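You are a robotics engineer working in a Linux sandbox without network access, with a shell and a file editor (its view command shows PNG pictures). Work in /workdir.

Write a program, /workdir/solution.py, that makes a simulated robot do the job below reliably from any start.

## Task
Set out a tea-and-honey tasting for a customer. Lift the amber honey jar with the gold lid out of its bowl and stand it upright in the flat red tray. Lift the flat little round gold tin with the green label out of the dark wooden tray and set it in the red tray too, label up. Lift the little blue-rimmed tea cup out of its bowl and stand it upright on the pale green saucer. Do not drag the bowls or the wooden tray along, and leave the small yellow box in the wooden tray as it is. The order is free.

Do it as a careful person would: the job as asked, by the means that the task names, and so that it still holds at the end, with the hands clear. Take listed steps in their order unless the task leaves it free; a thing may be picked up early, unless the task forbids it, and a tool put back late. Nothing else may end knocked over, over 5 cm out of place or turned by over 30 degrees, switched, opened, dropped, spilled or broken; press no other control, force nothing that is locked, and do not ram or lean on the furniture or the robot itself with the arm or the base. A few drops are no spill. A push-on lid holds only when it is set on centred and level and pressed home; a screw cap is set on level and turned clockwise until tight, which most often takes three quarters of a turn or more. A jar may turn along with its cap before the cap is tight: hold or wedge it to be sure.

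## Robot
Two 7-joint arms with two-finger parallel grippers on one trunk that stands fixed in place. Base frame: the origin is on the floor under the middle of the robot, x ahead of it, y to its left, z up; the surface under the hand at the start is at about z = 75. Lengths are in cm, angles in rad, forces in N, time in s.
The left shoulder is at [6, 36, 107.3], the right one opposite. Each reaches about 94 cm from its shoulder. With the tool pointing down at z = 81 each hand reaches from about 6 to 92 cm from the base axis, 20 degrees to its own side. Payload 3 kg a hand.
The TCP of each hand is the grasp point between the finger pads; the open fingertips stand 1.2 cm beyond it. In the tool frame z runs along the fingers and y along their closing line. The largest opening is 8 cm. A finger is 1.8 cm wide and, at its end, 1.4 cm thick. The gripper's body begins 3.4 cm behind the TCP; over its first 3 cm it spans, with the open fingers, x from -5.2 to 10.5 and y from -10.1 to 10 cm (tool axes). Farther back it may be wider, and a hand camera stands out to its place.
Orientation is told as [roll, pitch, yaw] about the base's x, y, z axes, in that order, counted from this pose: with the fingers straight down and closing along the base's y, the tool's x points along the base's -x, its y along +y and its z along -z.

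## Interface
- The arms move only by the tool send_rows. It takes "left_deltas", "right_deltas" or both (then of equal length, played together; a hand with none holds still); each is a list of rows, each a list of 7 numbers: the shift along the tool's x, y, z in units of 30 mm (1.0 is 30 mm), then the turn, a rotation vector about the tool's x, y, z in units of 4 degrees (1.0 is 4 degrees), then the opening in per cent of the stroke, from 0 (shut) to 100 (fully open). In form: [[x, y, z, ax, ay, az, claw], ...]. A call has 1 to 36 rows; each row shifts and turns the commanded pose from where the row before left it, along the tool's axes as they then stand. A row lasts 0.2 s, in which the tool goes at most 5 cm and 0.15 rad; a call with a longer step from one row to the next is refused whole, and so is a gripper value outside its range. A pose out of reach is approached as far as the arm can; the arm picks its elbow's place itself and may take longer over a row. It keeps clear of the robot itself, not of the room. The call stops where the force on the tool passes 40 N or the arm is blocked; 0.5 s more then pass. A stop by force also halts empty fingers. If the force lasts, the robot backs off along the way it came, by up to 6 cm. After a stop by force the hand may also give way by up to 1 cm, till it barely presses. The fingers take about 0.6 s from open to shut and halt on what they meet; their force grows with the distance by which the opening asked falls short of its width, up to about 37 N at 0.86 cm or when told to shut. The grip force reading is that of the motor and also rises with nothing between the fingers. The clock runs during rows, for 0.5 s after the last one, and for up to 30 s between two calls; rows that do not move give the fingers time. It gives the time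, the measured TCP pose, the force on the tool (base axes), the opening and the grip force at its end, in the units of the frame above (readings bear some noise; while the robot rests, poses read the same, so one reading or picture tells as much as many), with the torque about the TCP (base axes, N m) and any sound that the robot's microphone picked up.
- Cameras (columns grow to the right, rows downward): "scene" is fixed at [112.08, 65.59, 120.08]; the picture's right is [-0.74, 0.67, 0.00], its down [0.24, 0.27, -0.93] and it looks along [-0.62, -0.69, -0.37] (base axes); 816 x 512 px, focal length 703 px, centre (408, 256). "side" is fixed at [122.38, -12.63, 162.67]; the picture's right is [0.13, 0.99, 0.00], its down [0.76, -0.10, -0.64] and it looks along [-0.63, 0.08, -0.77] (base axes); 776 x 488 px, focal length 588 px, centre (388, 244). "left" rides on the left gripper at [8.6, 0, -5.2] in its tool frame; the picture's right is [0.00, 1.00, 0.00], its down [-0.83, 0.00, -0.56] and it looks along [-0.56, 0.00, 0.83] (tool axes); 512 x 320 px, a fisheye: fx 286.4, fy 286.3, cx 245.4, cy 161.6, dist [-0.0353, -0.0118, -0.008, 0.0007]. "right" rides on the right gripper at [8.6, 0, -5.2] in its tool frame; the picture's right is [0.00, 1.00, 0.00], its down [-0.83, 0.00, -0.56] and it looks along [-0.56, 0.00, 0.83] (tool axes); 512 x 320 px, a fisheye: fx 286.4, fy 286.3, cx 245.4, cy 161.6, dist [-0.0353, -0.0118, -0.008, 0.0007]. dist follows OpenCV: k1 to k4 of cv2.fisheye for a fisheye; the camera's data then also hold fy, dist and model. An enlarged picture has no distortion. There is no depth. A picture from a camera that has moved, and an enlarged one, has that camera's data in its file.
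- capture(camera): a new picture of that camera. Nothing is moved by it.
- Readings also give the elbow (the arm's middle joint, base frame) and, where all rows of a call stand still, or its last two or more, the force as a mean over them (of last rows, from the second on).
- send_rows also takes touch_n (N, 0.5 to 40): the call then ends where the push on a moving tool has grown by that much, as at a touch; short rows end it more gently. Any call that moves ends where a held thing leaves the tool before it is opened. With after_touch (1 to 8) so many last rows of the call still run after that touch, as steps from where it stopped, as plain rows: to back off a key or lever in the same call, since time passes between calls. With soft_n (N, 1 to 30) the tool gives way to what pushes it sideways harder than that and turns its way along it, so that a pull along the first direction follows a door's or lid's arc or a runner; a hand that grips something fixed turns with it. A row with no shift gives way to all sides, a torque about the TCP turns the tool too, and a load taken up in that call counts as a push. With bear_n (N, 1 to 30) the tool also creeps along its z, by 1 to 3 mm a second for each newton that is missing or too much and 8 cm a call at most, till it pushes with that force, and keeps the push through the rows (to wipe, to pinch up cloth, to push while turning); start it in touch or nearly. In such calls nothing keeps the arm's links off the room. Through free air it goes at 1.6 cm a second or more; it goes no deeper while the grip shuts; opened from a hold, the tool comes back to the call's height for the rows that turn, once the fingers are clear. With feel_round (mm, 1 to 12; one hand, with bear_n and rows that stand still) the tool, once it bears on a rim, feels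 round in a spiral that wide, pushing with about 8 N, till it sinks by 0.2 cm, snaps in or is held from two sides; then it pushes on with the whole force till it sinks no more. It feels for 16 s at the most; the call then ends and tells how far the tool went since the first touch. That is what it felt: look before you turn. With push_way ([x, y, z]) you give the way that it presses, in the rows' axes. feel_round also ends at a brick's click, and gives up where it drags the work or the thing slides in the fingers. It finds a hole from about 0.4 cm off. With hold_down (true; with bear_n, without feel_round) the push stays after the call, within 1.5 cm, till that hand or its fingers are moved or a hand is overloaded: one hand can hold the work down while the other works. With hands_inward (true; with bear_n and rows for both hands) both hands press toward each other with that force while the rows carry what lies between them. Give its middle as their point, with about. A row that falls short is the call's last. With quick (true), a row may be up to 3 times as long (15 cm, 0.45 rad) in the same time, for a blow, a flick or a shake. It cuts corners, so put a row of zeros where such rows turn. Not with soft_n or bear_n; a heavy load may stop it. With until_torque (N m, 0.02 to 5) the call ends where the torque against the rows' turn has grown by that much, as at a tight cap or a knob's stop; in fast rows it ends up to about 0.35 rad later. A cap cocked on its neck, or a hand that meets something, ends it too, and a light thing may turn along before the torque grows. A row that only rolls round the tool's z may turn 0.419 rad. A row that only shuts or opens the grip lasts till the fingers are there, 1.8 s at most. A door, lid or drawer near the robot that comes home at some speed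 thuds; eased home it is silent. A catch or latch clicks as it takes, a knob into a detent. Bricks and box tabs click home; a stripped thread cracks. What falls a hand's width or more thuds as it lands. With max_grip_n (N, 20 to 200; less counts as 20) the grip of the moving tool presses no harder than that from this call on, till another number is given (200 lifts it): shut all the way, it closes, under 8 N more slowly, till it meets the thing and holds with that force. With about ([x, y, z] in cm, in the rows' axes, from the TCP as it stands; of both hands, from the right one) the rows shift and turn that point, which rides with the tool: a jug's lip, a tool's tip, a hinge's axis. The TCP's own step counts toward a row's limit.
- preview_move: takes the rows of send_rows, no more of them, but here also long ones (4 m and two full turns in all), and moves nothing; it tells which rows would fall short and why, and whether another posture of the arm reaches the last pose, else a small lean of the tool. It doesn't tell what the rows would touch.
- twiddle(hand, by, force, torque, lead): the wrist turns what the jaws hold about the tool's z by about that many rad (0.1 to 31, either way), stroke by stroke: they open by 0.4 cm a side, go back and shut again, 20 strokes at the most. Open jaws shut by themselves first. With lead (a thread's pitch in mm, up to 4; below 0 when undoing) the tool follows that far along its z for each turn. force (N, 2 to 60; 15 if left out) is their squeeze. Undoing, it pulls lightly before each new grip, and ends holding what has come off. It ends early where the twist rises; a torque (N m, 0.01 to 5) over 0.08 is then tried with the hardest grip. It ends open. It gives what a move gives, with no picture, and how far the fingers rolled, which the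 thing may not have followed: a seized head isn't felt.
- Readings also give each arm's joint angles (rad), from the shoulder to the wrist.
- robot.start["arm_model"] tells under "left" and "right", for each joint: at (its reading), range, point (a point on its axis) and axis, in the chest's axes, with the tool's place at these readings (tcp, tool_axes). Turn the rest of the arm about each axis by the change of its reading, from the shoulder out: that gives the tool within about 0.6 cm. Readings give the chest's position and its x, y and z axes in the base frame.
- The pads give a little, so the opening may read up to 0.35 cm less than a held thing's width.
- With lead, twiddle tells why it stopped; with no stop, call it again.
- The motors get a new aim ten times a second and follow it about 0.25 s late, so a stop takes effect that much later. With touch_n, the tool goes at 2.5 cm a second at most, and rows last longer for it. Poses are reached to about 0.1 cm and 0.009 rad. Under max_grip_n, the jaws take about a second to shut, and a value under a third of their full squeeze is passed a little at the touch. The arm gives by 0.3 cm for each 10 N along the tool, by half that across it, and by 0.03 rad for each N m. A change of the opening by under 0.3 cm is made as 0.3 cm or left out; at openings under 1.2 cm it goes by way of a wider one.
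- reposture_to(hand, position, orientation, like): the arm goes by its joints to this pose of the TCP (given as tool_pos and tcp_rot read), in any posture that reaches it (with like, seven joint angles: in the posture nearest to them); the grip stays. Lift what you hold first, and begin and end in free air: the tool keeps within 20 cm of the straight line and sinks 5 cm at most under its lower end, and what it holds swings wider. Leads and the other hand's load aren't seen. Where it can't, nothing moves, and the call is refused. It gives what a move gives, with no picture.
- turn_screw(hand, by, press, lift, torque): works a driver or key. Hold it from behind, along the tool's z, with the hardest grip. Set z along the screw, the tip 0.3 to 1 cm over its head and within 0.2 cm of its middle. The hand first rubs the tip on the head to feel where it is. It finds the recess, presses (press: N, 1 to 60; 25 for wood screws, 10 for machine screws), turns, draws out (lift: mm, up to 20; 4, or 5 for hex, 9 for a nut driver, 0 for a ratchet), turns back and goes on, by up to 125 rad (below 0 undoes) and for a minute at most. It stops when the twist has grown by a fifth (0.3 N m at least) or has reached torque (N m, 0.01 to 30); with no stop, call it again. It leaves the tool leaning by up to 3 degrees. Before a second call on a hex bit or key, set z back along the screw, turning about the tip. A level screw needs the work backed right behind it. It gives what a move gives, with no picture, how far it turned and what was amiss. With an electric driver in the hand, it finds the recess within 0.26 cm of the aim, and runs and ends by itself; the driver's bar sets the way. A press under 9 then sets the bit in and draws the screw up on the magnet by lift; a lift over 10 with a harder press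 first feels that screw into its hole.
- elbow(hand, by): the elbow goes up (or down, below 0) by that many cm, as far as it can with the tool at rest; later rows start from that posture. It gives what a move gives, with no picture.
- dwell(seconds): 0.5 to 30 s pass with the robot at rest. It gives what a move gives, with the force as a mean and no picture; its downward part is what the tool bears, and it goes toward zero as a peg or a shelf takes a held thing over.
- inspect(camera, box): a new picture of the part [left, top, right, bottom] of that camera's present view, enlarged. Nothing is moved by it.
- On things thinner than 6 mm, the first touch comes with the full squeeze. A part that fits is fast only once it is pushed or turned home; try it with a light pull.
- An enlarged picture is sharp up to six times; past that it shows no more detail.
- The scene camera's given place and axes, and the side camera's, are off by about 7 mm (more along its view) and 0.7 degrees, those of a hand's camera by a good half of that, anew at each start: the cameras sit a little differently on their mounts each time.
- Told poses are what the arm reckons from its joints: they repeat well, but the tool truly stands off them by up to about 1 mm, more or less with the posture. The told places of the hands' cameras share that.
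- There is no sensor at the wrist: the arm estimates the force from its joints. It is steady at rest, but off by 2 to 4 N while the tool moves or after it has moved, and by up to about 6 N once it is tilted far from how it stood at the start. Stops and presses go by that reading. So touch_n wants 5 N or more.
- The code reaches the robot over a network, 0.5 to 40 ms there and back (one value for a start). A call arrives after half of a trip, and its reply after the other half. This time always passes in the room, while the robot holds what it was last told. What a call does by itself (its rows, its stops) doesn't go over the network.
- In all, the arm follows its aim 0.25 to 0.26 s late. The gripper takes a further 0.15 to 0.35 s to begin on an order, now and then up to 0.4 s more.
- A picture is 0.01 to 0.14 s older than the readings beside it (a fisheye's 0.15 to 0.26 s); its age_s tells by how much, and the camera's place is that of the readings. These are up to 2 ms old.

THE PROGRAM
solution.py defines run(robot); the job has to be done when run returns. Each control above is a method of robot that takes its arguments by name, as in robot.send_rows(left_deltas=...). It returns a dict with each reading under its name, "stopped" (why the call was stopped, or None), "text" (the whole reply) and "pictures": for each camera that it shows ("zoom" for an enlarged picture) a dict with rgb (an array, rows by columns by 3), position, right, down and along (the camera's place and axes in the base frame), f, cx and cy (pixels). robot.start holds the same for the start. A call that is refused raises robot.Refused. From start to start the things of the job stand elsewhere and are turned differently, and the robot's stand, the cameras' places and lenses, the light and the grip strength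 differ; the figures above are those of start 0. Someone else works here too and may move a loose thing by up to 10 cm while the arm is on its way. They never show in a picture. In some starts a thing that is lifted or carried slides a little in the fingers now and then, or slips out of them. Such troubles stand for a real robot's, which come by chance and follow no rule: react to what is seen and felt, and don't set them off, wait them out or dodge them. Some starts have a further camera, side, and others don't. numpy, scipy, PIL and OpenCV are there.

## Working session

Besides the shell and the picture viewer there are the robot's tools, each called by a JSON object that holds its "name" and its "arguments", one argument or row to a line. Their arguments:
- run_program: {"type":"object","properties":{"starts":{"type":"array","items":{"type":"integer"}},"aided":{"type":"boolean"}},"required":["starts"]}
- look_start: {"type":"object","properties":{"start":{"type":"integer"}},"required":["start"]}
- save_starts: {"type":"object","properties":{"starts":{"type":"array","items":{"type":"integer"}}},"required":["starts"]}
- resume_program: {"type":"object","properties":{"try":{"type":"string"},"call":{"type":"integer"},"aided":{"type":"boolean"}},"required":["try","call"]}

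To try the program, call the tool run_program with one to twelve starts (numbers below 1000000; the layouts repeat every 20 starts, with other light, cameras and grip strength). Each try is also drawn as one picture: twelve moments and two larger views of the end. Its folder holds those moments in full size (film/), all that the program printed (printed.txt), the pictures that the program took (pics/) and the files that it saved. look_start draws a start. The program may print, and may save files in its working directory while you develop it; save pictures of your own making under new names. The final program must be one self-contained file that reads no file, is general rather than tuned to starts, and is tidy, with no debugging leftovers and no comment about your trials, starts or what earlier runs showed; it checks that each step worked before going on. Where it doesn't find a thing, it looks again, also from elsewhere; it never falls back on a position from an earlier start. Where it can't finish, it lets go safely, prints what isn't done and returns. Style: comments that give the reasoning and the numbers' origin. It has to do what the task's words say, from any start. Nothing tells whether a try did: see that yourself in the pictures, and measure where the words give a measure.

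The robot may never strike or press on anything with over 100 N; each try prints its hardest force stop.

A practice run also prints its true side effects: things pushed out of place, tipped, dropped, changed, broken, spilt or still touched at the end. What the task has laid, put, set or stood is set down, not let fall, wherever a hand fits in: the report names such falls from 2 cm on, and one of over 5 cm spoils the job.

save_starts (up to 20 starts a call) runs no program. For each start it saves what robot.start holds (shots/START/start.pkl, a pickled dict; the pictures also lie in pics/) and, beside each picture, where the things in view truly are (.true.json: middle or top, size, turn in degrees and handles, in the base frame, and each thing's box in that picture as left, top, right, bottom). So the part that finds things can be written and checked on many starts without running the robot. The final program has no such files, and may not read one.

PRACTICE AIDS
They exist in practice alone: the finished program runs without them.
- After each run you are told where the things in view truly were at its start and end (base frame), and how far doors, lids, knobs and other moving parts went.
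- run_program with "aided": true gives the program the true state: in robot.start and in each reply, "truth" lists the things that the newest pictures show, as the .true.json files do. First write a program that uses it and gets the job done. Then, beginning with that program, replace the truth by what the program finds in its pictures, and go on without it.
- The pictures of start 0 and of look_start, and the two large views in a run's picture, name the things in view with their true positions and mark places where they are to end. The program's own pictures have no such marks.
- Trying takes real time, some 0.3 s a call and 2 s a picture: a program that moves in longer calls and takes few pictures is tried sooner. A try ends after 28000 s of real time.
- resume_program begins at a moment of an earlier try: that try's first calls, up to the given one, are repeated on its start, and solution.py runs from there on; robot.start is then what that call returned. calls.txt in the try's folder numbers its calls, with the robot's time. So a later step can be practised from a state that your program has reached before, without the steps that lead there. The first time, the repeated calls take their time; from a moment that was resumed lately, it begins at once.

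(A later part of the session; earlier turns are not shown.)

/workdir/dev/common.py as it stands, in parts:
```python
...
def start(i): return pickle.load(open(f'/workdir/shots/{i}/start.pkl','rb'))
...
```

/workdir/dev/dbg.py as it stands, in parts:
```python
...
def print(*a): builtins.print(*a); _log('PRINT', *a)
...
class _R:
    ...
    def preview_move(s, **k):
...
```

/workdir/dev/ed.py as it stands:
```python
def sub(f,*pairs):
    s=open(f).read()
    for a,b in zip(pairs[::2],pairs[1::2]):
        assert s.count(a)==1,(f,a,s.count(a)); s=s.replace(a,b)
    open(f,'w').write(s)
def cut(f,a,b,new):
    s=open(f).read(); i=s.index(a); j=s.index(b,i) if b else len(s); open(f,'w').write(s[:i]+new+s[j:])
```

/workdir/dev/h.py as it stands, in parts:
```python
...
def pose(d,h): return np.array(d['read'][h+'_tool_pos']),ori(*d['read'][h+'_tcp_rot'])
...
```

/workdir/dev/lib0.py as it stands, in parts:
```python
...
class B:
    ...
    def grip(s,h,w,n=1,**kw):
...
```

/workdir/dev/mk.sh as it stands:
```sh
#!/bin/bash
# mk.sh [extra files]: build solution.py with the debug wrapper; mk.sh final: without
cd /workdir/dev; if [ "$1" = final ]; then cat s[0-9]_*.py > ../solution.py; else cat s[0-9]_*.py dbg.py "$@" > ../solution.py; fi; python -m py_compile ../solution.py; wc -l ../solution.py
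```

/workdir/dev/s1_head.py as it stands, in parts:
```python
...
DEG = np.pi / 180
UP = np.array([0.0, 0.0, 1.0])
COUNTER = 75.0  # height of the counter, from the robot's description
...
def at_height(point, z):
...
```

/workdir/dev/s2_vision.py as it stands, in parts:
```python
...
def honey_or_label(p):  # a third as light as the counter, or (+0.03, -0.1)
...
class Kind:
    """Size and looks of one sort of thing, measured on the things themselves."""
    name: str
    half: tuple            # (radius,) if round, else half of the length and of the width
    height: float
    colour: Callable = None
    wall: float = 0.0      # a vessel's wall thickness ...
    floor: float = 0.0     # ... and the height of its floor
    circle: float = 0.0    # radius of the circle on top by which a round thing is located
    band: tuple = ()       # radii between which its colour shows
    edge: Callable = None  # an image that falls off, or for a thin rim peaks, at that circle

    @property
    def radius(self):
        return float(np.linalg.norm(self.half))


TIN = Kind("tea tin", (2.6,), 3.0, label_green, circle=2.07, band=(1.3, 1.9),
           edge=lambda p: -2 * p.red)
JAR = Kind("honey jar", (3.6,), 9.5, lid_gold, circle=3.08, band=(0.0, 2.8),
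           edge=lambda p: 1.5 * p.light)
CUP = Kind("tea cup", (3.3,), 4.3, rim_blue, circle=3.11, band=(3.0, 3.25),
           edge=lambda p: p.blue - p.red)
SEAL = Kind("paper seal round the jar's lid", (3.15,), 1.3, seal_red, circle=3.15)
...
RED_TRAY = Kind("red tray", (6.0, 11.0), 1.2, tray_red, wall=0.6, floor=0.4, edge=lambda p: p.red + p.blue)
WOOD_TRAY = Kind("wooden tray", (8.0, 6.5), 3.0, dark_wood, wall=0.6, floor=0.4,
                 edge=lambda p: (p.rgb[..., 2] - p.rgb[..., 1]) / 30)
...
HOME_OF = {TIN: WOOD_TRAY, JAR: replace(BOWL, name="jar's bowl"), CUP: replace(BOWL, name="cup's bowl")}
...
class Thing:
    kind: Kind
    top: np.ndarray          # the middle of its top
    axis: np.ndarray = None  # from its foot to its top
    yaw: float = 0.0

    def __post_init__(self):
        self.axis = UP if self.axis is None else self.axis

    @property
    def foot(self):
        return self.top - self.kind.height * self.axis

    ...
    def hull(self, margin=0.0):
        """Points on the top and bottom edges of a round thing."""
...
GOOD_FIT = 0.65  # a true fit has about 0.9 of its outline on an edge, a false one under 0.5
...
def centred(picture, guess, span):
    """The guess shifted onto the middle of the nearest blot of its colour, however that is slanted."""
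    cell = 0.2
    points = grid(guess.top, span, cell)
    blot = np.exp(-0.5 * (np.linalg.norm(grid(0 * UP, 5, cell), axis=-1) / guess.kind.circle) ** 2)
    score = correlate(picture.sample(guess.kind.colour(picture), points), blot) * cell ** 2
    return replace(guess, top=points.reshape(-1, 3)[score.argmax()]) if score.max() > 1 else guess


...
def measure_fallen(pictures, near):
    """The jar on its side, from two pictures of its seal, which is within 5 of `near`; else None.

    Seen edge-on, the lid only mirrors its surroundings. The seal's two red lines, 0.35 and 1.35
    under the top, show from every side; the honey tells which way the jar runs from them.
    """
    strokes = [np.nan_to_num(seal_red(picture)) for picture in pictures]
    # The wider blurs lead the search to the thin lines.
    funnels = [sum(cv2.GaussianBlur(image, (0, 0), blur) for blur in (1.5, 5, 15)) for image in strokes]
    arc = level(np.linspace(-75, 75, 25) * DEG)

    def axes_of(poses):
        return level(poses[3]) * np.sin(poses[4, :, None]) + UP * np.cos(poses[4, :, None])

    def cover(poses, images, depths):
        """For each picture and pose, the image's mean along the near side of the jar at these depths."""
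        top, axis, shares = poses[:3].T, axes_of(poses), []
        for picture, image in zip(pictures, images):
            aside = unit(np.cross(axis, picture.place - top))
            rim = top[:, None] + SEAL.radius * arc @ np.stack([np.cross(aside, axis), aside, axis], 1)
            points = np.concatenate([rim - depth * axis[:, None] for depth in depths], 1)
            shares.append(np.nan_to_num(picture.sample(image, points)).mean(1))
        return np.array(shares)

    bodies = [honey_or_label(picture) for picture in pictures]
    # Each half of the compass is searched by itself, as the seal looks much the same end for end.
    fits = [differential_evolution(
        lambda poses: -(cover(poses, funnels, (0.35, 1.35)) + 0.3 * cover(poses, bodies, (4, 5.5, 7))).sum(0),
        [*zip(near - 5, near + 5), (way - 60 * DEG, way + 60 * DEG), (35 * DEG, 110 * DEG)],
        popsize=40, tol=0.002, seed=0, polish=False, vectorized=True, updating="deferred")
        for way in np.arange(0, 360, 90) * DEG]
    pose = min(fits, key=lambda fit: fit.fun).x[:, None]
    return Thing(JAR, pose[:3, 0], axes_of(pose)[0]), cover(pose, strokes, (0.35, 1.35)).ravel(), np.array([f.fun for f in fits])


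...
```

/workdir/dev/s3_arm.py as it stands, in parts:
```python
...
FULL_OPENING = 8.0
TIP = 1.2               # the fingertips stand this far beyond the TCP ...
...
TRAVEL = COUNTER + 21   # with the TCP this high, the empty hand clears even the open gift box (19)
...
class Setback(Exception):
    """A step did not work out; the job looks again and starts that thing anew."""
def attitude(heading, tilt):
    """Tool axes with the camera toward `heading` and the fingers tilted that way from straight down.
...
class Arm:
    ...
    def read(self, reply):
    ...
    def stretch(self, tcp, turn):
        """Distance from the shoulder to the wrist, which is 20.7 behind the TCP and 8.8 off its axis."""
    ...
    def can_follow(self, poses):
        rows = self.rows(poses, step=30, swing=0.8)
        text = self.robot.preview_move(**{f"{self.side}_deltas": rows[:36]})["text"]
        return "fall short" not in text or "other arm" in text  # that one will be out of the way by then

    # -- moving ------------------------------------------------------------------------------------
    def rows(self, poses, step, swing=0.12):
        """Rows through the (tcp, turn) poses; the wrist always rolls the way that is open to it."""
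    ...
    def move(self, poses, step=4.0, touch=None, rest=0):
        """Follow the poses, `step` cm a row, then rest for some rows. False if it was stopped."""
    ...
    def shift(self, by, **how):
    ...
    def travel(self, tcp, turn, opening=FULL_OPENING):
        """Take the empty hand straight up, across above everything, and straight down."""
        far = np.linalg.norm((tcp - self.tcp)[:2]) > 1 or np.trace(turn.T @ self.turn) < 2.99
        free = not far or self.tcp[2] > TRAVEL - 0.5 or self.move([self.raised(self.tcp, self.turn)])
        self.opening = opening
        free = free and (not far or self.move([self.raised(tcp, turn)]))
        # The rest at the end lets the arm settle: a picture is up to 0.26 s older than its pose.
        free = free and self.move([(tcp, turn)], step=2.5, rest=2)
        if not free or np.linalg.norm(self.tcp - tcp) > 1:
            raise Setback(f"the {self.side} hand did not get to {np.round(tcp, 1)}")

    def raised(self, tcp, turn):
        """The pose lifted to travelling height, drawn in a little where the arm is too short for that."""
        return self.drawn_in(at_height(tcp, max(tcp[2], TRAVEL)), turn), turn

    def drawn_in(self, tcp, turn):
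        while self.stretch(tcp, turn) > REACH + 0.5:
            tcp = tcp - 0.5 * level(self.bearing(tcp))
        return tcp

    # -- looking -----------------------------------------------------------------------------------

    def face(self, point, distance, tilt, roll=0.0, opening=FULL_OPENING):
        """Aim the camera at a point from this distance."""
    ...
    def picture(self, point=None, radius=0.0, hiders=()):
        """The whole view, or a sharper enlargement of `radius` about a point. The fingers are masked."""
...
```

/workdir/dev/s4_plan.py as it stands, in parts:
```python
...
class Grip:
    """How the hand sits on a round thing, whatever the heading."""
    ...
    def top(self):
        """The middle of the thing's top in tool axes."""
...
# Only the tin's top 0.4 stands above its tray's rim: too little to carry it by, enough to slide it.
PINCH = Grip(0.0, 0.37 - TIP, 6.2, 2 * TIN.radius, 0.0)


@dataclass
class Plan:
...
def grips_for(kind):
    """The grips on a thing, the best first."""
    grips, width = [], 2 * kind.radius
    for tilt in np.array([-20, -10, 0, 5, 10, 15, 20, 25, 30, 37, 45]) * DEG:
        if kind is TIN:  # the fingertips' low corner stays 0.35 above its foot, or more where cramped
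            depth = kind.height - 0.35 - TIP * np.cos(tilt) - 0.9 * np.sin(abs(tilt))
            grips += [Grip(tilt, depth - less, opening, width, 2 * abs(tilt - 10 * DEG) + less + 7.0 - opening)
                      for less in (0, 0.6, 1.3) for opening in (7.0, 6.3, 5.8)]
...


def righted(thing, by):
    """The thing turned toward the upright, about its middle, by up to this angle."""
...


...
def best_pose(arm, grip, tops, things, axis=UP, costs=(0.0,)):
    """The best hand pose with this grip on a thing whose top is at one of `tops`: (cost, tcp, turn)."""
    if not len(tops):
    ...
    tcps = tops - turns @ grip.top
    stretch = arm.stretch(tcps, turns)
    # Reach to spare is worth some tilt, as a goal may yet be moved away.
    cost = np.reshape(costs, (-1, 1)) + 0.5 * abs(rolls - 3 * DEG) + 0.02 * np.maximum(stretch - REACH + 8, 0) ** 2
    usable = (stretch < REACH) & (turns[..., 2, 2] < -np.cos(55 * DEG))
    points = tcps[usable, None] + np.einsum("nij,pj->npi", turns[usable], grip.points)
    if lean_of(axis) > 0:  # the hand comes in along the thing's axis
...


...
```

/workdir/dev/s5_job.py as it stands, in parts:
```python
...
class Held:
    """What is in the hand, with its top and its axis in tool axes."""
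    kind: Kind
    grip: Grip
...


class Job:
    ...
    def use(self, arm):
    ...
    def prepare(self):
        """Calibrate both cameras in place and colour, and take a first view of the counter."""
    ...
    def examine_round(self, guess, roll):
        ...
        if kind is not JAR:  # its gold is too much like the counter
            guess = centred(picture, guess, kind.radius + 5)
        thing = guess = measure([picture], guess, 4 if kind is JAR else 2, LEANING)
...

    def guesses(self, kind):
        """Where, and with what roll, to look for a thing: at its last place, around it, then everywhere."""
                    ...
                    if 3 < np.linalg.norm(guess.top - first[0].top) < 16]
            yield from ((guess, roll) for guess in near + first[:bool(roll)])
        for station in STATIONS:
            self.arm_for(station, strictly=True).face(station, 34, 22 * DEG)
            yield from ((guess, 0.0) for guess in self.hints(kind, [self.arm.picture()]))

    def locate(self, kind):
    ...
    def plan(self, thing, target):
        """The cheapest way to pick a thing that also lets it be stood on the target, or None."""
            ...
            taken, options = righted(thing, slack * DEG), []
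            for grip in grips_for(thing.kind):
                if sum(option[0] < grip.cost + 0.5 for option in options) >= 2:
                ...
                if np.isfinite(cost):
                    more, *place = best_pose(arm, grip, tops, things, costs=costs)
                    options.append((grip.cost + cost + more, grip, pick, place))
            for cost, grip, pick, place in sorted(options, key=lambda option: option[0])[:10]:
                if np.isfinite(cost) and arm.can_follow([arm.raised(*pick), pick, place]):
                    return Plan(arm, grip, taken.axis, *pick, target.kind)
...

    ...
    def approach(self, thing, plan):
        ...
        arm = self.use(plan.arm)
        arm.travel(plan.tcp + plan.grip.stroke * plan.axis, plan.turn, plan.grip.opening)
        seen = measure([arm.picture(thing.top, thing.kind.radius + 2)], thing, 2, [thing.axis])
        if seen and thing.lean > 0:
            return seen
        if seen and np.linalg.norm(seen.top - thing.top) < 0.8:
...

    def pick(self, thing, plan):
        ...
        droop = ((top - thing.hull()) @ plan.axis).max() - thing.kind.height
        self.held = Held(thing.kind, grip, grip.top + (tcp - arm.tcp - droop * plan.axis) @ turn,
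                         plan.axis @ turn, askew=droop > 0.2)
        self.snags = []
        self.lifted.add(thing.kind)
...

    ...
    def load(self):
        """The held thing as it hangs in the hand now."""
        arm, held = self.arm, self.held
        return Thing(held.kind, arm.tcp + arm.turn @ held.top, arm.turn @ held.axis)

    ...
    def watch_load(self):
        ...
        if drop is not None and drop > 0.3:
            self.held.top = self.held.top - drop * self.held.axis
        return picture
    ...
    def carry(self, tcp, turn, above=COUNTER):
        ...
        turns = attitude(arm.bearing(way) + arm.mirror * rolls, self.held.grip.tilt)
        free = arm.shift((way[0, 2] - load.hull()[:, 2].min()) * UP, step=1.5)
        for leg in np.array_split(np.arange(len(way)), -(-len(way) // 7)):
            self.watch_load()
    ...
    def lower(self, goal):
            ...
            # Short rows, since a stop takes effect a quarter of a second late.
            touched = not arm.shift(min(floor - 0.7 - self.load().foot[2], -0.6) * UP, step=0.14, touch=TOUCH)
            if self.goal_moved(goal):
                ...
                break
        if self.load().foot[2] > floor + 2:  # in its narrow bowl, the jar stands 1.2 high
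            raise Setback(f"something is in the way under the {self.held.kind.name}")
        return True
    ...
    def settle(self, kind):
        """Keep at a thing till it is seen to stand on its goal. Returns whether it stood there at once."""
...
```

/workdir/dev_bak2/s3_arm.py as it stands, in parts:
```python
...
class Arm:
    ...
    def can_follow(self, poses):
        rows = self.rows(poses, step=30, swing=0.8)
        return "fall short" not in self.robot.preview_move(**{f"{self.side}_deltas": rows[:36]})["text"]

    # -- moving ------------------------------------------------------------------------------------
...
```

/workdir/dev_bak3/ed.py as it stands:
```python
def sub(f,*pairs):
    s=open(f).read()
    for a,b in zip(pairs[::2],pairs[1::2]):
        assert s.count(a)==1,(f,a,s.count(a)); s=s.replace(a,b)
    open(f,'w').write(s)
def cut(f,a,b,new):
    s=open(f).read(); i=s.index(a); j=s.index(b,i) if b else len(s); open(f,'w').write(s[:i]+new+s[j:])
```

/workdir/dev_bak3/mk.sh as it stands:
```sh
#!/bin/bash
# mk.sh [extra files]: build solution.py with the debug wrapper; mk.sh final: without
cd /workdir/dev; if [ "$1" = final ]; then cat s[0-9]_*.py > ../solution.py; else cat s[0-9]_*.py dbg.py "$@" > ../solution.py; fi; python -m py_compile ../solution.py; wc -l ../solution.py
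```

```bash
cd /workdir/dev; python - <<'E'
from ed import *
sub('s2_vision.py',
"    return Thing(JAR, pose[:3, 0], axes_of(pose)[0]), cover(pose, strokes, (0.35, 1.35)).ravel(), np.array([f.fun for f in fits])\n",
"    return Thing(JAR, pose[:3, 0], axes_of(pose)[0]) if cover(pose, strokes, lines).mean() > GOOD_FIT else None\n",
"cover(poses, funnels, (0.35, 1.35)) + 0.3 * cover(poses, bodies, (4, 5.5, 7))","cover(poses, funnels, lines) + 0.3 * cover(poses, bodies, honey)",
"""    Seen edge-on, the lid only mirrors its surroundings. The seal's two red lines, 0.35 and 1.35
    under the top, show from every side; the honey tells which way the jar runs from them.
    \"\"\"
""","""    Its lid then only mirrors what is near. The seal's two red lines show from every side, and the
    honey tells which way the jar runs from them.
    \"\"\"
    lines, honey = (0.35, 1.35), (4.0, 5.5, 7.0)  # how far under the jar's top they are
    bodies = [honey_or_label(picture) for picture in pictures]
""",
"    bodies = [honey_or_label(picture) for picture in pictures]\n    # Each half","    # Each quarter")
sub('s4_plan.py',"np.array([-20, -10, 0, 5,","np.array([-45, -37, -30, -20, -10, 0, 5,")
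sub('s5_job.py',
'''    def guesses(self, kind):''',
'''    def examine_fallen(self, guess, roll):
        """Look for the jar on its side, its lid within 14 of the guess. Returns it as measured, or None."""
        seal, pictures = Thing(SEAL, at_height(guess.top, COUNTER + 2 * JAR.radius)), []
        tin = [thing.hull(0.5) for thing in self.things.values() if thing.kind is TIN]  # it has a seal too
        for tilt, radius in ((14, 14), (0, 9), (30, 9)):  # one view to find the seal, two to measure it
            self.arm.face(seal.top, 26, (tilt if roll else tilt + 12) * DEG, roll)
            pictures.append(self.arm.picture(seal.top, radius, tin))
            seal = centred(pictures[-1], seal, radius)
            if not seal:
                return None
        return measure_fallen(pictures[1:], seal.top - 2 * UP)

    def guesses(self, kind):''',
"            guess = centred(picture, guess, kind.radius + 5)","            guess = centred(picture, guess, kind.radius + 5) or guess",
'''(guess, roll)
            if thing:
''','''(guess, roll)
            if not thing and kind is JAR and kind in self.lifted:
                thing = self.examine_fallen(guess, roll)
            if thing:
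''',
'''plan.turn, plan.grip.opening)
''','''plan.turn, plan.grip.opening)
        if thing.kind is JAR and thing.lean > 45 * DEG:
            return thing  # a fallen jar's lid is no guide
''',
'''        free = arm.shift((way[0, 2] - load.hull()[:, 2].min()) * UP, step=1.5)
''','''        lowest = min(load.hull()[:, 2].min(), load.top[2] - kind.height)  # as it hangs, or once it is upright
        free = arm.shift((way[0, 2] - lowest) * UP, step=1.5)
''')
sub('s2_vision.py',
'"""The guess shifted onto the middle of the nearest blot of its colour, however that is slanted."""','"""The guess shifted onto the largest blot of its colour, however that is slanted; None without one."""',
"if score.max() > 1 else guess","if score.max() > 0.7 else None")
E
cat > x_resume.py <<'E'
# dev test: go on from a resumed moment in which the jar has just fallen
_run2 = run
def run(robot):
    s0 = pickle.load(open('/workdir/shots/0/start.pkl', 'rb'))
    robot.start.setdefault('arm_model', s0['arm_model']); robot.start.setdefault('pictures', {})
    for h in ('left', 'right'): robot.start['pictures'][h] = robot.capture(camera=h)['pictures'][h]
    _run2(robot)
def _r(s):
    s.prepare(); s.locate(CUP); red = s.locate(RED_TRAY); s.locate(TIN); s.done |= {TIN, CUP}; s.lifted |= {TIN, JAR}; s.dropped |= {JAR}
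    s.things[WOOD_TRAY] = Thing(WOOD_TRAY, at_height(red.top + [0, 22.3, 0], 78))
    s.things[HOME_OF[JAR]] = Thing(HOME_OF[JAR], at_height(red.top + [0, 39.3, 0], 80.9))
    s.things[JAR] = Thing(JAR, at_height(red.top + [-5.4, 25 if red.top[0] < 71 else 30.4, 0], 85))
    s.settle(JAR)
Job.run = _r
E
ls ../shots/0/start.pkl; ./mk.sh x_resume.py; grep -A9 DROP ../runs/022_start12/log.txt | cut -c1-70; grep -n "" ../runs/022_start12/calls.txt | sed -n 78,92p | cut -d: -f2 | tr '\n' ';'
```

```text
../shots/0/start.pkl
1393 ../solution.py
DROP 7 [68.72 25.38 82.69]
    l t 107.7 n 6 [68.69, 25.48, 89.42] F [-0.7, -2.3, -0.4] w 8.0 g 0
      T jar [63.0, 32.0, 78.6] tilt 91 z [73.5, 83.6] yaw -152.0
    l t 110.0 n 9 [68.65, 25.48, 92.39] F [-0.4, -4.1, -1.3] w 8.0 g 0
PRINT Looking again, as the honey jar is not in the fingers.
let_go 
    l t 110.8 n 1 [68.67, 25.49, 96.03] F [0.1, -2.0, -0.3] w 8.0 g 0.
    l t 112.9 n 8 [74.14, -5.06, 95.98] F [-0.3, -2.3, -1.0] w 8.0 g 0
    l t 114.0 n 3 [74.14, -4.92, 96.0] F [-0.8, -3.2, -1.0] w 8.0 g 0.
    pic 26 
78 105.6 s send_rows;79 107.7 s send_rows;80 110.0 s send_rows;81 110.8 s send_rows;82 112.9 s send_rows;83 114.0 s send_rows;84 114.0 s capture;85 116.3 s send_rows;86 117.4 s send_rows;87 117.4 s inspect;88 121.2 s send_rows;89 122.3 s send_rows;90 122.3 s capture;91 123.6 s send_rows;92 124.8 s send_rows;
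```

{"name": "resume_program", "arguments": {
  "try": "029_start999019",
  "call": 105,
  "aided": true
}}

```text
start 999019: the program ran to its end; ended at 506 s after 242 calls; force stops 0; side effects: farm honey tipped; picture: runs/030_start999019/film.png
truly, at the start (base frame, cm): honey jar middle [69.0, 29.3, 81.6], turned -90.0 degrees; void card tray bed top [69.0, -10.0, 75.4], turned -90.0 degrees; sample tea tin middle [65.0, 12.3, 76.9], turned -90.0 degrees; tea cup middle [66.0, -30.7, 77.8], turned -90.0 degrees; saucer middle [75.0, -63.0, 75.6], turned -78.0 degrees; tea sample box middle [72.3, 12.3, 77.6], turned -90.0 degrees; tin tray middle [69.0, 12.3, 76.5], turned -90.0 degrees; tea bowl middle [66.0, -30.7, 77.9], turned -90.0 degrees; tea bowl middle [69.0, 29.3, 77.9], turned -90.0 degrees; open gift box front flap middle [91.2, 7.0, 91.2], turned to 100.0 degrees (shut 0.0, open 170.0); void card tray middle [69.0, -10.0, 75.6], turned -90.0 degrees; weighing bowl middle [90.0, -46.0, 77.6], turned -90.0 degrees
truly, at the end (base frame, cm): honey jar middle [65.3, 9.6, 80.0], turned -144.0 degrees; void card tray bed top [69.0, -10.0, 75.4], turned -90.0 degrees; sample tea tin middle [69.2, -13.0, 76.9], turned -110.0 degrees; tea cup middle [66.0, -30.7, 77.8], turned -90.0 degrees; saucer middle [75.0, -63.0, 75.6], turned -78.0 degrees; tea sample box middle [72.7, 11.6, 77.6], turned -86.0 degrees; tin tray middle [68.9, 11.8, 76.5], turned -88.0 degrees; void card tray middle [69.0, -10.0, 75.6], turned -90.0 degrees; open gift box front flap middle [91.2, 7.0, 91.2], turned to 100.0 degrees (shut 0.0, open 170.0); tea bowl middle [69.3, 29.3, 77.9], turned -88.0 degrees; tea carton middle [88.0, -16.0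, 77.5], turned -97.0 degrees; open gift box middle [98.0, 7.0, 81.5], turned -90.0 degrees; tea bowl middle [66.0, -30.7, 77.9], turned -90.0 degrees; tea box sleeve middle [87.0, 30.0, 75.1], turned -92.0 degrees; open gift box rear flap middle [104.8, 7.0, 91.2], turned to 100.0 degrees (shut 0.0, open 170.0); tea carton middle [100.0, -16.0, 77.5], turned -94.0 degrees
truly, parts that move: open gift box front flap turns from 0 (shut) to 170 (open) degrees: 100 at the start, 100 to 100 on the way, 100 at the end; open gift box rear flap turns from 0 (shut) to 170 (open) degrees: 100 at the start, 100 to 100 on the way, 100 at the end; tea scale tare key slides from 0 (shut) to 2 (open) mm: -0 at the start, -0 to -0 on the way, -0 at the end; air conditioner remote minus key slides from 0 (shut) to 2 (open) mm: -0 at the start, -0 to -0 on the way, -0 at the end
Looking again, as the left hand did not get to [66.5  2.1 82.3].
Looking again, as the left hand did not get to [66.5  2.1 82.3].
Looking again, as the left hand did not get to [66.5  2.1 82.3].
Looking again, as the left hand did not get to [66.5  2.1 82.2].
Looking again, as the left hand did not get to [66.5  2.1 82.2].
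Looking again, as the left hand did not get to [66.5  2.1 82.3].
Looking again, as the left hand did not get to [66.6  2.1 82.4].
Looking again, as the left hand did not get to [66.5  2.1 82.2].
Not done: the honey jar does not stand on the red tray.
```

{"name": "resume_program", "arguments": {
  "try": "022_start12",
  "call": 83,
  "aided": true
}}

```text
start 12: the program ran to its end; ended at 306 s after 145 calls; force stops 0; side effects: none; picture: runs/031_start12/film.png
truly, at the start (base frame, cm): honey jar middle [74.0, 34.4, 81.6], turned -90.0 degrees; void card tray bed top [74.0, -5.0, 75.4], turned -90.0 degrees; sample tea tin middle [70.0, 17.3, 76.9], turned -90.0 degrees; tea cup middle [71.0, -25.6, 77.8], turned -90.0 degrees; saucer middle [71.4, -60.3, 75.6], turned -74.0 degrees; tea sample box middle [77.3, 17.3, 77.6], turned -90.0 degrees; tea bowl middle [71.0, -25.6, 77.9], turned -90.0 degrees; tin tray middle [74.0, 17.3, 76.5], turned -90.0 degrees; tea bowl middle [74.0, 34.4, 77.9], turned -90.0 degrees; void card tray middle [74.0, -5.0, 75.6], turned -90.0 degrees
truly, at the end (base frame, cm): honey jar middle [68.5, 7.8, 80.6], turned 52.0 degrees; void card tray bed top [74.0, -5.0, 75.4], turned -90.0 degrees; sample tea tin middle [74.2, -8.0, 76.9], turned -111.0 degrees; tea cup middle [71.0, -25.6, 77.8], turned -90.0 degrees; saucer middle [71.4, -60.3, 75.6], turned -74.0 degrees; tea sample box middle [77.3, 17.3, 77.6], turned -90.0 degrees; void card tray middle [74.0, -5.0, 75.6], turned -90.0 degrees; tin tray middle [74.0, 17.3, 76.5], turned -90.0 degrees; open gift box front flap middle [96.2, 12.0, 91.2], turned to 100.0 degrees (shut 0.0, open 170.0); tea carton middle [93.0, -11.0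, 77.5], turned -97.0 degrees; tea bowl middle [71.0, -25.6, 77.9], turned -90.0 degrees; tea bowl middle [74.0, 34.4, 77.9], turned -90.0 degrees; open gift box middle [103.0, 12.0, 81.5], turned -90.0 degrees; tea carton middle [105.0, -11.0, 77.5], turned -94.0 degrees; open gift box rear flap middle [109.8, 12.0, 91.2], turned to 100.0 degrees (shut 0.0, open 170.0)
truly, parts that move: open gift box front flap turns from 0 (shut) to 170 (open) degrees: 100 at the start, 100 to 100 on the way, 100 at the end; open gift box rear flap turns from 0 (shut) to 170 (open) degrees: 100 at the start, 100 to 100 on the way, 100 at the end; air conditioner remote minus key slides from 0 (shut) to 2 (open) mm: -0 at the start, -0 to -0 on the way, -0 at the end; tea scale tare key slides from 0 (shut) to 2 (open) mm: -0 at the start, -0 to -0 on the way, -0 at the end; air conditioner remote plus key slides from 0 (shut) to 2 (open) mm: -0 at the start, -0 to -0 on the way, -0 at the end; air conditioner remote power key slides from 0 (shut) to 2 (open) mm: -0 at the start, -0 to -0 on the way, -0 at the end
Looking again, as the red tray is out of sight.
Looking again, as the left hand did not get to [73.8 -4.6 96. ].
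Looking again, as the left hand did not get to [73.8 -4.6 96. ].
Looking again, as the left hand did not get to [73.8 -4.6 96. ].
Looking again, as the left hand did not get to [73.8 -4.6 96. ].
Looking again, as the left hand did not get to [73.8 -4.6 96. ].
Looking again, as the left hand did not get to [73.8 -4.6 96. ].
Looking again, as the left hand did not get to [73.8 -4.6 96. ].
Not done: the honey jar does not stand on the red tray.
```

```bash
cd /workdir
grep -A34 "^settle" runs/030_start999019/log.txt | tail -1 >/dev/null; grep -B1 -A4 -m1 "^plan" runs/030_start999019/log.txt | cut -c1-330; echo ======; grep -A36 -m1 "^plan" runs/031_start12/log.txt | grep -v "  pic" | cut -c1-260
```

```text
    preview left hand would fall short: row 2, 3, 4, 5, 6, 7 (row 2: the arm would meet the other arm; short by 6.1 cm and 0.227 rad; no clear posture reaches the last pose from here)
plan  <honey jar [66.02  5.13 81.43] lean 74@-81 yaw 0> -> [left G(-20 d2.10 o8.0 a0.0) [65.69  7.12 80.84] R(h120 t54) ax74 red tray] (0.2s)
    r t 209.4 n 18 [54.04, -56.07, 102.53] F [-0.2, 3.1, -0.4] w 7.99 g 0.0 q6 0.95  
    r t 210.5 n 3 [54.0, -55.96, 103.03] F [-0.1, 0.4, -1.6] w 7.99 g 0.1 q6 0.95  
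    l t 215.1 n 20 [65.14, 2.93, 95.93] F [0.3, -1.8, -0.6] w 7.99 g 0.1 q6 2.06  
    l t 217.1 n 8 [65.95, 2.49, 86.77] F [-0.7, -0.6, -0.2] w 7.99 g 0.0 q6 1.99   left hand out of reach, approached as far as the arm can: row 5 (row 5: the arm is stretched; short by 2.4 cm and 0.0 rad)
======
plan  <honey jar [60.83 36.17 78.59] lean 91@118 yaw 0> -> [left G(-45 d1.16 o8.0 a0.0) [61.38 35.15 78.61] R(h-83 t50) ax91 red tray] (0.1s)
    l t 246.0 n 36 [63.29, 33.4, 96.41] F [1.0, -2.6, -0.8] w 8.0 g 0.0 q6 0.38  
    l t 249.2 n 13 [59.41, 39.05, 96.09] F [0.4, -3.2, -0.8] w 8.0 g 0.0 q6 0.62  
    l t 251.7 n 10 [59.35, 39.03, 78.45] F [1.5, -3.3, -0.2] w 8.0 g 0.0 q6 0.67  
approach  <honey jar [60.83 36.17 78.59] lean 91@118 yaw 0> -> <honey jar [60.83 36.17 78.59] lean 91@118 yaw 0> (0.0s)
    l t 252.4 n 1 [59.83, 38.01, 78.59] F [1.2, -1.0, -1.5] w 8.0 g 0.1 q6 0.64  
    l t 254.8 n 9 [61.39, 35.23, 78.59] F [0.7, -2.3, 0.4] w 8.0 g 0.2 q6 0.60 touch 
    l t 256.7 n 6 [61.37, 35.21, 78.58] F [0.8, -2.2, 0.3] w 6.99 g 28.2 q6 0.60  
carry  [73.88  0.57 83.74] R(h82 t45)
    l t 258.4 n 6 [61.32, 35.17, 86.29] F [-1.4, -2.1, -6.4] w 6.97 g 27.3 q6 0.56  
      T jar [62.7, 34.6, 83.7] tilt 22 z [77.5, 90.0] yaw -87.0
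sag pic31 <honey jar [60.75 36.11 86.3 ] lean 91@119 yaw 0> -> None (0.0s)
    l t 264.6 n 27 [59.14, 26.17, 85.26] F [0.1, -2.4, -3.9] w 6.95 g 27.3 q6 0.17  
      T jar [59.7, 26.8, 81.4] tilt 17 z [75.4, 87.4] yaw -161.0
sag pic32 <honey jar [59.08 26.17 86.35] lean 0@135 yaw 0> -> 0.10 (0.0s)
    l t 268.3 n 16 [62.13, 16.44, 88.18] F [0.6, -2.0, -5.1] w 6.95 g 26.4 q6 -0.49  
      T jar [63.0, 16.4, 84.3] tilt 18 z [78.3, 90.3] yaw 146.0
sag pic33 <honey jar [62.09 16.48 89.27] lean 0@-171 yaw 0> -> 0.15 (0.0s)
    l t 272.1 n 16 [66.19, 7.06, 88.21] F [0.6, -2.1, -4.3] w 6.95 g 26.0 q6 -0.53  
      T jar [66.7, 6.4, 84.3] tilt 16 z [78.4, 90.2] yaw 97.0
sag pic34 <honey jar [66.2   7.11 89.3 ] lean 0@-80 yaw 0> -> 0.10 (0.0s)
    l t 274.6 n 16 [68.87, 4.68, 86.41] F [0.0, -3.2, -5.9] w 6.95 g 26.4 q6 -0.57   left hand out of reach, approached as far as the arm can: row 6 (row 6: joint 6 at its end (1 is at the shoulder); short by 0.6 cm and 0.035 rad)
      T jar [69.1, 4.0, 82.5] tilt 15 z [76.7, 88.4] yaw 83.0
sag pic35 <honey jar [68.89  4.74 87.5 ] lean 0@37 yaw 0> -> 0.15 (0.0s)
find_patch pic35 red tray -> [0.08548056 <red tray [74.5  -4.96 76.2 ] lean 0@0 yaw -10>] (0.2s)
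carry  [71.73 -1.71 86.41] R(h114 t45) 76.20
    l t 275.5 n 1 [68.88, 4.66, 86.51] F [0.1, -3.2, -5.5] w 6.95 g 26.8 q6 -0.58  
sag pic36 <honey jar [68.9   4.72 87.6 ] lean 0@37 yaw 0> -> 0.15 (0.0s)
    l t 276.7 n 8 [69.53, 2.78, 86.33] F [0.2, -2.0, -4.8] w 6.95 g 26.7 q6 -0.57   left hand out of reach, approached as far as the arm can: row 3 (row 3: joint 5, 6 at its end (1 is at the shoulder); short by 0.8 cm and 0.0 rad)
      T jar [69.9, 2.1, 82.4] tilt 15 z [76.6, 88.3] yaw 83.0
```

```bash
cd /workdir/dev; python - <<'E'
from ed import *
sub('s2_vision.py',
'''    @property
    def axes(self):''','''    @property
    def fallen(self):
        return self.kind is JAR and self.lean > 45 * DEG

    @property
    def axes(self):''')
sub('s3_arm.py',
'''        text = self.robot.preview_move(**{f"{self.side}_deltas": rows[:36]})["text"]
        return "fall short" not in text or "other arm" in text  # that one will be out of the way by then
''','''        return "fall short" not in self.robot.preview_move(**{f"{self.side}_deltas": rows[:36]})["text"]
''',
'''        if not free or np.linalg.norm(self.tcp - tcp) > 1:
            raise Setback(f"the {self.side} hand did not get to {np.round(tcp, 1)}")
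''','''        if not free or np.linalg.norm(self.tcp - tcp) > 1:
            if free:
                self.unwind()
            raise Setback(f"the {self.side} hand did not get to {np.round(tcp, 1)}")

    def unwind(self):
        """Get an arm that has run into its joint limits back to the posture in which it began."""
        position, orientation, joints = (self.robot.start[f"{self.side}_{reading}"]
                                         for reading in ("tool_pos", "tcp_rot", "joint angles"))
        self.move([(at_height(self.tcp, TRAVEL + 5), self.turn)])  # on its way the hand may sink by 5
        try:
            self.read(self.robot.reposture_to(hand=self.side, position=position, orientation=orientation, like=joints))
        except self.robot.Refused as refusal:
            print(f"The {self.side} arm stays as it is: {refusal}")
''')
sub('s4_plan.py',"np.array([-45, -37, -30, -20, -10, 0, 5,","np.array([-20, -10, 0, 5,",
'''PINCH = Grip(0.0, 0.37 - TIP, 6.2, 2 * TIN.radius, 0.0)
''','''PINCH = Grip(0.0, 0.37 - TIP, 6.2, 2 * TIN.radius, 0.0)
# A fallen jar is taken so near its top that, as it swings upright, its lid passes the palm.
SWINGS = [Grip(tilt * DEG, 1.15, FULL_OPENING, 2 * JAR.radius, 0.0) for tilt in (-45, 45)]
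''',
'''def righted(thing, by):''','''def hanging(grip, turn):
    """The grip once the load is lifted. The pads' friction halts a swinging jar 19 degrees short of plumb."""
    if grip not in SWINGS:
        return grip
    plumb = np.arctan2(turn[2, 0], -turn[2, 2])
    return replace(grip, tilt=plumb + np.sign(grip.tilt) * 19 * DEG)


def righted(thing, by):''',
'''    stretch = arm.stretch(tcps, turns)
''','''    stretch = np.maximum(arm.stretch(tcps, turns), arm.stretch(tcps + grip.stroke * at_height(axis, 0), turns))
''',
'''    points = tcps[usable, None]''','''    if grip in SWINGS:
        usable &= abs(turns[..., 2, 1]) < 0.1  # the line between the pads is the hinge, so it has to be level
    points = tcps[usable, None]''')
sub('s5_job.py',
"            for grip in grips_for(thing.kind):","            for grip in SWINGS if thing.fallen else grips_for(thing.kind):",
"best_pose(arm, grip, tops, things, costs=costs)","best_pose(arm, hanging(grip, pick[1]), tops, things, costs=costs)",
"and arm.can_follow(","and self.use(arm).can_follow(",
'''        if thing.kind is JAR and thing.lean > 45 * DEG:
            return thing  # a fallen jar's lid is no guide''','''        if thing.fallen:
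            return thing  # its lid is no guide then''',
'''        self.held = Held(thing.kind, grip, grip.top + (tcp - arm.tcp - droop * plan.axis) @ turn,
                         plan.axis @ turn, askew=droop > 0.2)
''','''        grip = hanging(grip, turn)
        self.held = Held(thing.kind, grip, grip.top + (tcp - arm.tcp - droop * plan.axis) @ turn, askew=droop > 0.2)
''',
'''    """What is in the hand, with its top and its axis in tool axes."""''','''    """What is in the hand, with the middle of its top in tool axes."""''',
"    top: np.ndarray\n    axis: np.ndarray\n","    top: np.ndarray\n",
"arm.turn @ held.axis)","arm.turn @ held.grip.axis)",
"drop * self.held.axis","drop * self.held.grip.axis")
sub('s4_plan.py','''    @property
    def points(self):''','''    @property
    def axis(self):
        """The thing's axis in tool axes."""
        return UP @ attitude(0.0, self.tilt)

    @property
    def points(self):''')
E
./mk.sh x_resume.py
```

```text
1424 ../solution.py
```

{"name": "resume_program", "arguments": {
  "try": "029_start999019",
  "call": 105,
  "aided": true
}}

```text
start 999019: the program ran to its end; ended at 256 s after 79 calls; force stops 0; side effects: none; picture: runs/032_start999019/film.png
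truly, at the start (base frame, cm): honey jar middle [69.0, 29.3, 81.6], turned -90.0 degrees; void card tray bed top [69.0, -10.0, 75.4], turned -90.0 degrees; sample tea tin middle [65.0, 12.3, 76.9], turned -90.0 degrees; tea cup middle [66.0, -30.7, 77.8], turned -90.0 degrees; saucer middle [75.0, -63.0, 75.6], turned -78.0 degrees; tea sample box middle [72.3, 12.3, 77.6], turned -90.0 degrees; tin tray middle [69.0, 12.3, 76.5], turned -90.0 degrees; tea bowl middle [66.0, -30.7, 77.9], turned -90.0 degrees; tea bowl middle [69.0, 29.3, 77.9], turned -90.0 degrees; open gift box front flap middle [91.2, 7.0, 91.2], turned to 100.0 degrees (shut 0.0, open 170.0); void card tray middle [69.0, -10.0, 75.6], turned -90.0 degrees; weighing bowl middle [90.0, -46.0, 77.6], turned -90.0 degrees
truly, at the end (base frame, cm): honey jar middle [69.8, -5.1, 80.1], turned 111.0 degrees; void card tray bed top [69.1, -10.1, 75.4], turned -90.0 degrees; sample tea tin middle [69.3, -13.0, 76.9], turned -111.0 degrees; tea cup middle [66.0, -30.7, 77.8], turned -90.0 degrees; saucer middle [75.0, -63.0, 75.6], turned -78.0 degrees; tea sample box middle [73.0, 11.5, 77.6], turned -87.0 degrees; void card tray middle [69.1, -10.1, 75.6], turned -90.0 degrees; open gift box front flap middle [91.2, 7.0, 91.2], turned to 100.0 degrees (shut 0.0, open 170.0); tea carton middle [88.0, -16.0, 77.5], turned -97.0 degrees; tin tray middle [69.2, 11.7, 76.5], turned -87.0 degrees; tea bowl middle [66.0, -30.7, 77.9], turned -90.0 degrees; open gift box middle [98.0, 7.0, 81.5], turned -90.0 degrees; open gift box rear flap middle [104.8, 7.0, 91.2], turned to 100.0 degrees (shut 0.0, open 170.0); tea carton middle [100.0, -16.0, 77.5], turned -94.0 degrees; tea bowl middle [69.3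, 29.3, 77.9], turned -88.0 degrees; bamboo tea scoop middle [95.0, -33.0, 76.0], turned -90.0 degrees
truly, parts that move: open gift box front flap turns from 0 (shut) to 170 (open) degrees: 100 at the start, 100 to 100 on the way, 100 at the end; open gift box rear flap turns from 0 (shut) to 170 (open) degrees: 100 at the start, 100 to 100 on the way, 100 at the end; air conditioner remote minus key slides from 0 (shut) to 2 (open) mm: -0 at the start, -0 to -0 on the way, -0 at the end; tea scale tare key slides from 0 (shut) to 2 (open) mm: -0 at the start, -0 to -0 on the way, -0 at the end
```

{"name": "resume_program", "arguments": {
  "try": "022_start12",
  "call": 83,
  "aided": true
}}

```text
start 12: the program ran to its end; ended at 237 s after 90 calls; force stops 0; side effects: farm honey tipped; farm honey was dropped, not set down; honey jar was let fall 8 cm into its place; picture: runs/033_start12/film.png
truly, at the start (base frame, cm): honey jar middle [74.0, 34.4, 81.6], turned -90.0 degrees; void card tray bed top [74.0, -5.0, 75.4], turned -90.0 degrees; sample tea tin middle [70.0, 17.3, 76.9], turned -90.0 degrees; tea cup middle [71.0, -25.6, 77.8], turned -90.0 degrees; saucer middle [71.4, -60.3, 75.6], turned -74.0 degrees; tea sample box middle [77.3, 17.3, 77.6], turned -90.0 degrees; tea bowl middle [71.0, -25.6, 77.9], turned -90.0 degrees; tin tray middle [74.0, 17.3, 76.5], turned -90.0 degrees; tea bowl middle [74.0, 34.4, 77.9], turned -90.0 degrees; void card tray middle [74.0, -5.0, 75.6], turned -90.0 degrees
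truly, at the end (base frame, cm): honey jar middle [63.0, 32.0, 78.6], turned -152.0 degrees; void card tray bed top [74.0, -5.0, 75.4], turned -90.0 degrees; sample tea tin middle [74.2, -8.0, 76.9], turned -111.0 degrees; tea cup middle [71.0, -25.6, 77.8], turned -90.0 degrees; saucer middle [71.4, -60.3, 75.6], turned -74.0 degrees; tea sample box middle [77.3, 17.3, 77.6], turned -90.0 degrees; tin tray middle [74.0, 17.3, 76.5], turned -90.0 degrees; open gift box front flap middle [96.2, 12.0, 91.2], turned to 100.0 degrees (shut 0.0, open 170.0); tea bowl middle [74.0, 34.4, 77.9], turned -90.0 degrees; void card tray middle [74.0, -5.0, 75.6], turned -90.0 degrees; tea box sleeve middle [92.0, 35.0, 75.1], turned -92.0 degrees; open gift box middle [103.0, 12.0, 81.5], turned -90.0 degrees; open gift box rear flap middle [109.8, 12.0, 91.2], turned to 100.0 degrees (shut 0.0, open 170.0); tea box sleeve middle [99.5, 34.6, 75.1], turned -92.0 degrees; tea carton middle [93.0, -11.0, 77.5], turned -97.0 degrees; tea bowl middle [71.0, -25.6, 77.9], turned -90.0 degrees
truly, parts that move: open gift box front flap turns from 0 (shut) to 170 (open) degrees: 100 at the start, 100 to 100 on the way, 100 at the end; open gift box rear flap turns from 0 (shut) to 170 (open) degrees: 100 at the start, 100 to 100 on the way, 100 at the end; air conditioner remote minus key slides from 0 (shut) to 2 (open) mm: -0 at the start, -0 to -0 on the way, -0 at the end; tea scale tare key slides from 0 (shut) to 2 (open) mm: -0 at the start, -0 to -0 on the way, -0 at the end
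Leaving the honey jar for now, as no grip fits the honey jar.
Not done: the honey jar does not stand on the red tray.
```

```bash
cd /workdir/dev; python - <<'E'
from ed import *
sub('s4_plan.py','''    if grip in SWINGS:
        usable &= abs(turns[..., 2, 1]) < 0.1  # the line between the pads is the hinge, so it has to be level
''','''    if grip in SWINGS:
        cost += 20 * abs(turns[..., 2, 1])  # the line between the pads is the hinge, so it should be level
''')
E
./mk.sh x_resume.py; grep -A40 -m1 "^plan" ../runs/032_start999019/log.txt | grep "T jar\|^plan\|carry\|sag\|touch\|reach" | cut -c1-170
```

```text
1424 ../solution.py
plan  <honey jar [65.99  5.17 81.49] lean 74@-81 yaw 0> -> [left G(-45 d1.15 o8.0 a0.0) [65.81  6.26 81.17] R(h104 t29) ax74 red tray] (0.1s)
    l t 221.5 n 9 [65.81, 6.21, 81.1] F [-0.9, -1.2, 0.3] w 7.99 g 0.0 q6 1.28 touch 
carry  [69.08 -4.72 83.75] R(h-33 t10)
      T jar [65.7, 8.2, 86.1] tilt 15 z [80.3, 91.8] yaw -116.0
sag pic17 <honey jar [65.77  5.9  89.92] lean 20@-94 yaw 0> -> 2.30 (0.0s)
      T jar [68.2, 1.2, 87.2] tilt 5 z [82.1, 92.4] yaw -176.0
sag pic18 <honey jar [67.5   0.56 89.34] lean 0@-50 yaw 0> -> -0.25 (0.0s)
      T jar [69.9, -5.2, 85.4] tilt 5 z [80.3, 90.5] yaw 111.0
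sag pic19 <honey jar [69.11 -4.83 87.5 ] lean 0@87 yaw 0> -> -0.10 (0.0s)
    l t 238.6 n 24 [69.12, -4.83, 85.18] F [-0.4, -1.0, -2.1] w 6.97 g 27.0 q6 0.87 touch 
      T jar [70.0, -5.3, 82.0] tilt 4 z [76.9, 87.1] yaw 111.0
sag pic20 <honey jar [69.16 -4.88 84.08] lean 0@87 yaw 0> -> -0.15 (0.0s)
    l t 240.3 n 5 [69.19, -4.81, 84.63] F [0.1, -1.4, -2.7] w 6.97 g 27.0 q6 0.87 touch 
      T jar [70.1, -5.3, 81.4] tilt 4 z [76.3, 86.6] yaw 111.0
sag pic21 <honey jar [69.23 -4.86 83.53] lean 0@87 yaw 0> -> -0.15 (0.0s)
    l t 242.1 n 5 [69.13, -4.83, 84.02] F [-1.0, -0.9, -2.6] w 6.97 g 26.7 q6 0.86 touch 
      T jar [70.0, -5.3, 80.8] tilt 4 z [75.7, 85.9] yaw 111.0
sag pic22 <honey jar [69.17 -4.88 82.92] lean 0@87 yaw 0> -> -0.10 (0.0s)
    l t 243.9 n 5 [69.14, -4.85, 83.56] F [-0.7, 0.0, 0.8] w 6.97 g 26.9 q6 0.85 touch 
      T jar [70.0, -5.3, 80.4] tilt 4 z [75.3, 85.5] yaw 111.0
```

```bash
cd /workdir/dev; python - <<'E'
from ed import *
cut('s4_plan.py','def hanging(','def righted(','''def hanging(grip, turn):
    """The grip as it is once the load is lifted from this attitude.

    A fallen jar swings about where the pads' corners bear on its shoulder, 1.3 further down its
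    axis than the TCP, till their friction halts it some 18 degrees short of plumb.
    """
    if grip not in SWINGS:
        return grip
    tilt = np.arctan2(turn[2, 0], -turn[2, 2]) + np.sign(grip.tilt) * 18 * DEG
    swing = tilt - grip.tilt
    return replace(grip, tilt=tilt, ahead=1.3 * np.sin(swing), depth=grip.depth + 1.3 * (1 - np.cos(swing)))


''')
sub('s5_job.py',"foot[2], -0.6) * UP","foot[2], -1.2) * UP",
'''                break
        if self.load().foot[2] > floor + 2:''','''                break
        else:
            raise Setback(f"nothing was felt under the {self.held.kind.name}")
        if self.load().foot[2] > floor + 2:''')
E
cat > x_unwind.py <<'E'
_r0 = Job.run
def _r1(s):
    _r0(s); s.arm.face(s.things[JAR].top, 26, 0, 4.0); s.arm.unwind(); print('unwound', s.arm.side, s.arm.tcp); s.locate(RED_TRAY)
Job.run = _r1
E
./mk.sh x_resume.py x_unwind.py
```

```text
1435 ../solution.py
```

{"name": "resume_program", "arguments": {
  "try": "029_start999019",
  "call": 105,
  "aided": true
}}

```text
start 999019: the program ran to its end; ended at 270 s after 77 calls; force stops 0; side effects: none; picture: runs/034_start999019/film.png
truly, at the start (base frame, cm): honey jar middle [69.0, 29.3, 81.6], turned -90.0 degrees; void card tray bed top [69.0, -10.0, 75.4], turned -90.0 degrees; sample tea tin middle [65.0, 12.3, 76.9], turned -90.0 degrees; tea cup middle [66.0, -30.7, 77.8], turned -90.0 degrees; saucer middle [75.0, -63.0, 75.6], turned -78.0 degrees; tea sample box middle [72.3, 12.3, 77.6], turned -90.0 degrees; tin tray middle [69.0, 12.3, 76.5], turned -90.0 degrees; tea bowl middle [66.0, -30.7, 77.9], turned -90.0 degrees; tea bowl middle [69.0, 29.3, 77.9], turned -90.0 degrees; open gift box front flap middle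 [91.2, 7.0, 91.2], turned to 100.0 degrees (shut 0.0, open 170.0); void card tray middle [69.0, -10.0, 75.6], turned -90.0 degrees; weighing bowl middle [90.0, -46.0, 77.6], turned -90.0 degrees
truly, at the end (base frame, cm): honey jar middle [68.5, -4.8, 80.1], turned 116.0 degrees; void card tray bed top [69.0, -10.0, 75.4], turned -90.0 degrees; sample tea tin middle [69.2, -13.0, 76.9], turned -110.0 degrees; tea cup middle [66.0, -30.7, 77.8], turned -90.0 degrees; saucer middle [75.0, -63.0, 75.6], turned -78.0 degrees; tea sample box middle [73.1, 11.7, 77.6], turned -88.0 degrees; void card tray middle [69.0, -10.0, 75.6], turned -90.0 degrees; tea carton middle [88.0, -16.0, 77.5], turned -97.0 degrees; tea bowl middle [66.0, -30.7, 77.9], turned -90.0 degrees; open gift box front flap middle [91.2, 7.0, 91.2], turned to 100.0 degrees (shut 0.0, open 170.0); tin tray middle [69.2, 11.7, 76.5], turned -88.0 degrees; tea carton middle [100.0, -16.0, 77.5], turned -94.0 degrees; open gift box middle [98.0, 7.0, 81.5], turned -90.0 degrees; open gift box rear flap middle [104.8, 7.0, 91.2], turned to 100.0 degrees (shut 0.0, open 170.0); bamboo tea scoop middle [95.0, -33.0, 76.0], turned -90.0 degrees; tea bowl middle [69.3, 29.3, 77.9], turned -88.0 degrees
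truly, parts that move: open gift box front flap turns from 0 (shut) to 170 (open) degrees: 100 at the start, 100 to 100 on the way, 100 at the end; open gift box rear flap turns from 0 (shut) to 170 (open) degrees: 100 at the start, 100 to 100 on the way, 100 at the end; air conditioner remote minus key slides from 0 (shut) to 2 (open) mm: -0 at the start, -0 to -0 on the way, -0 at the end; tea scale tare key slides from 0 (shut) to 2 (open) mm: -0 at the start, -0 to -0 on the way, -0 at the end
unwound left [69.04 -9.91 95.91]
```

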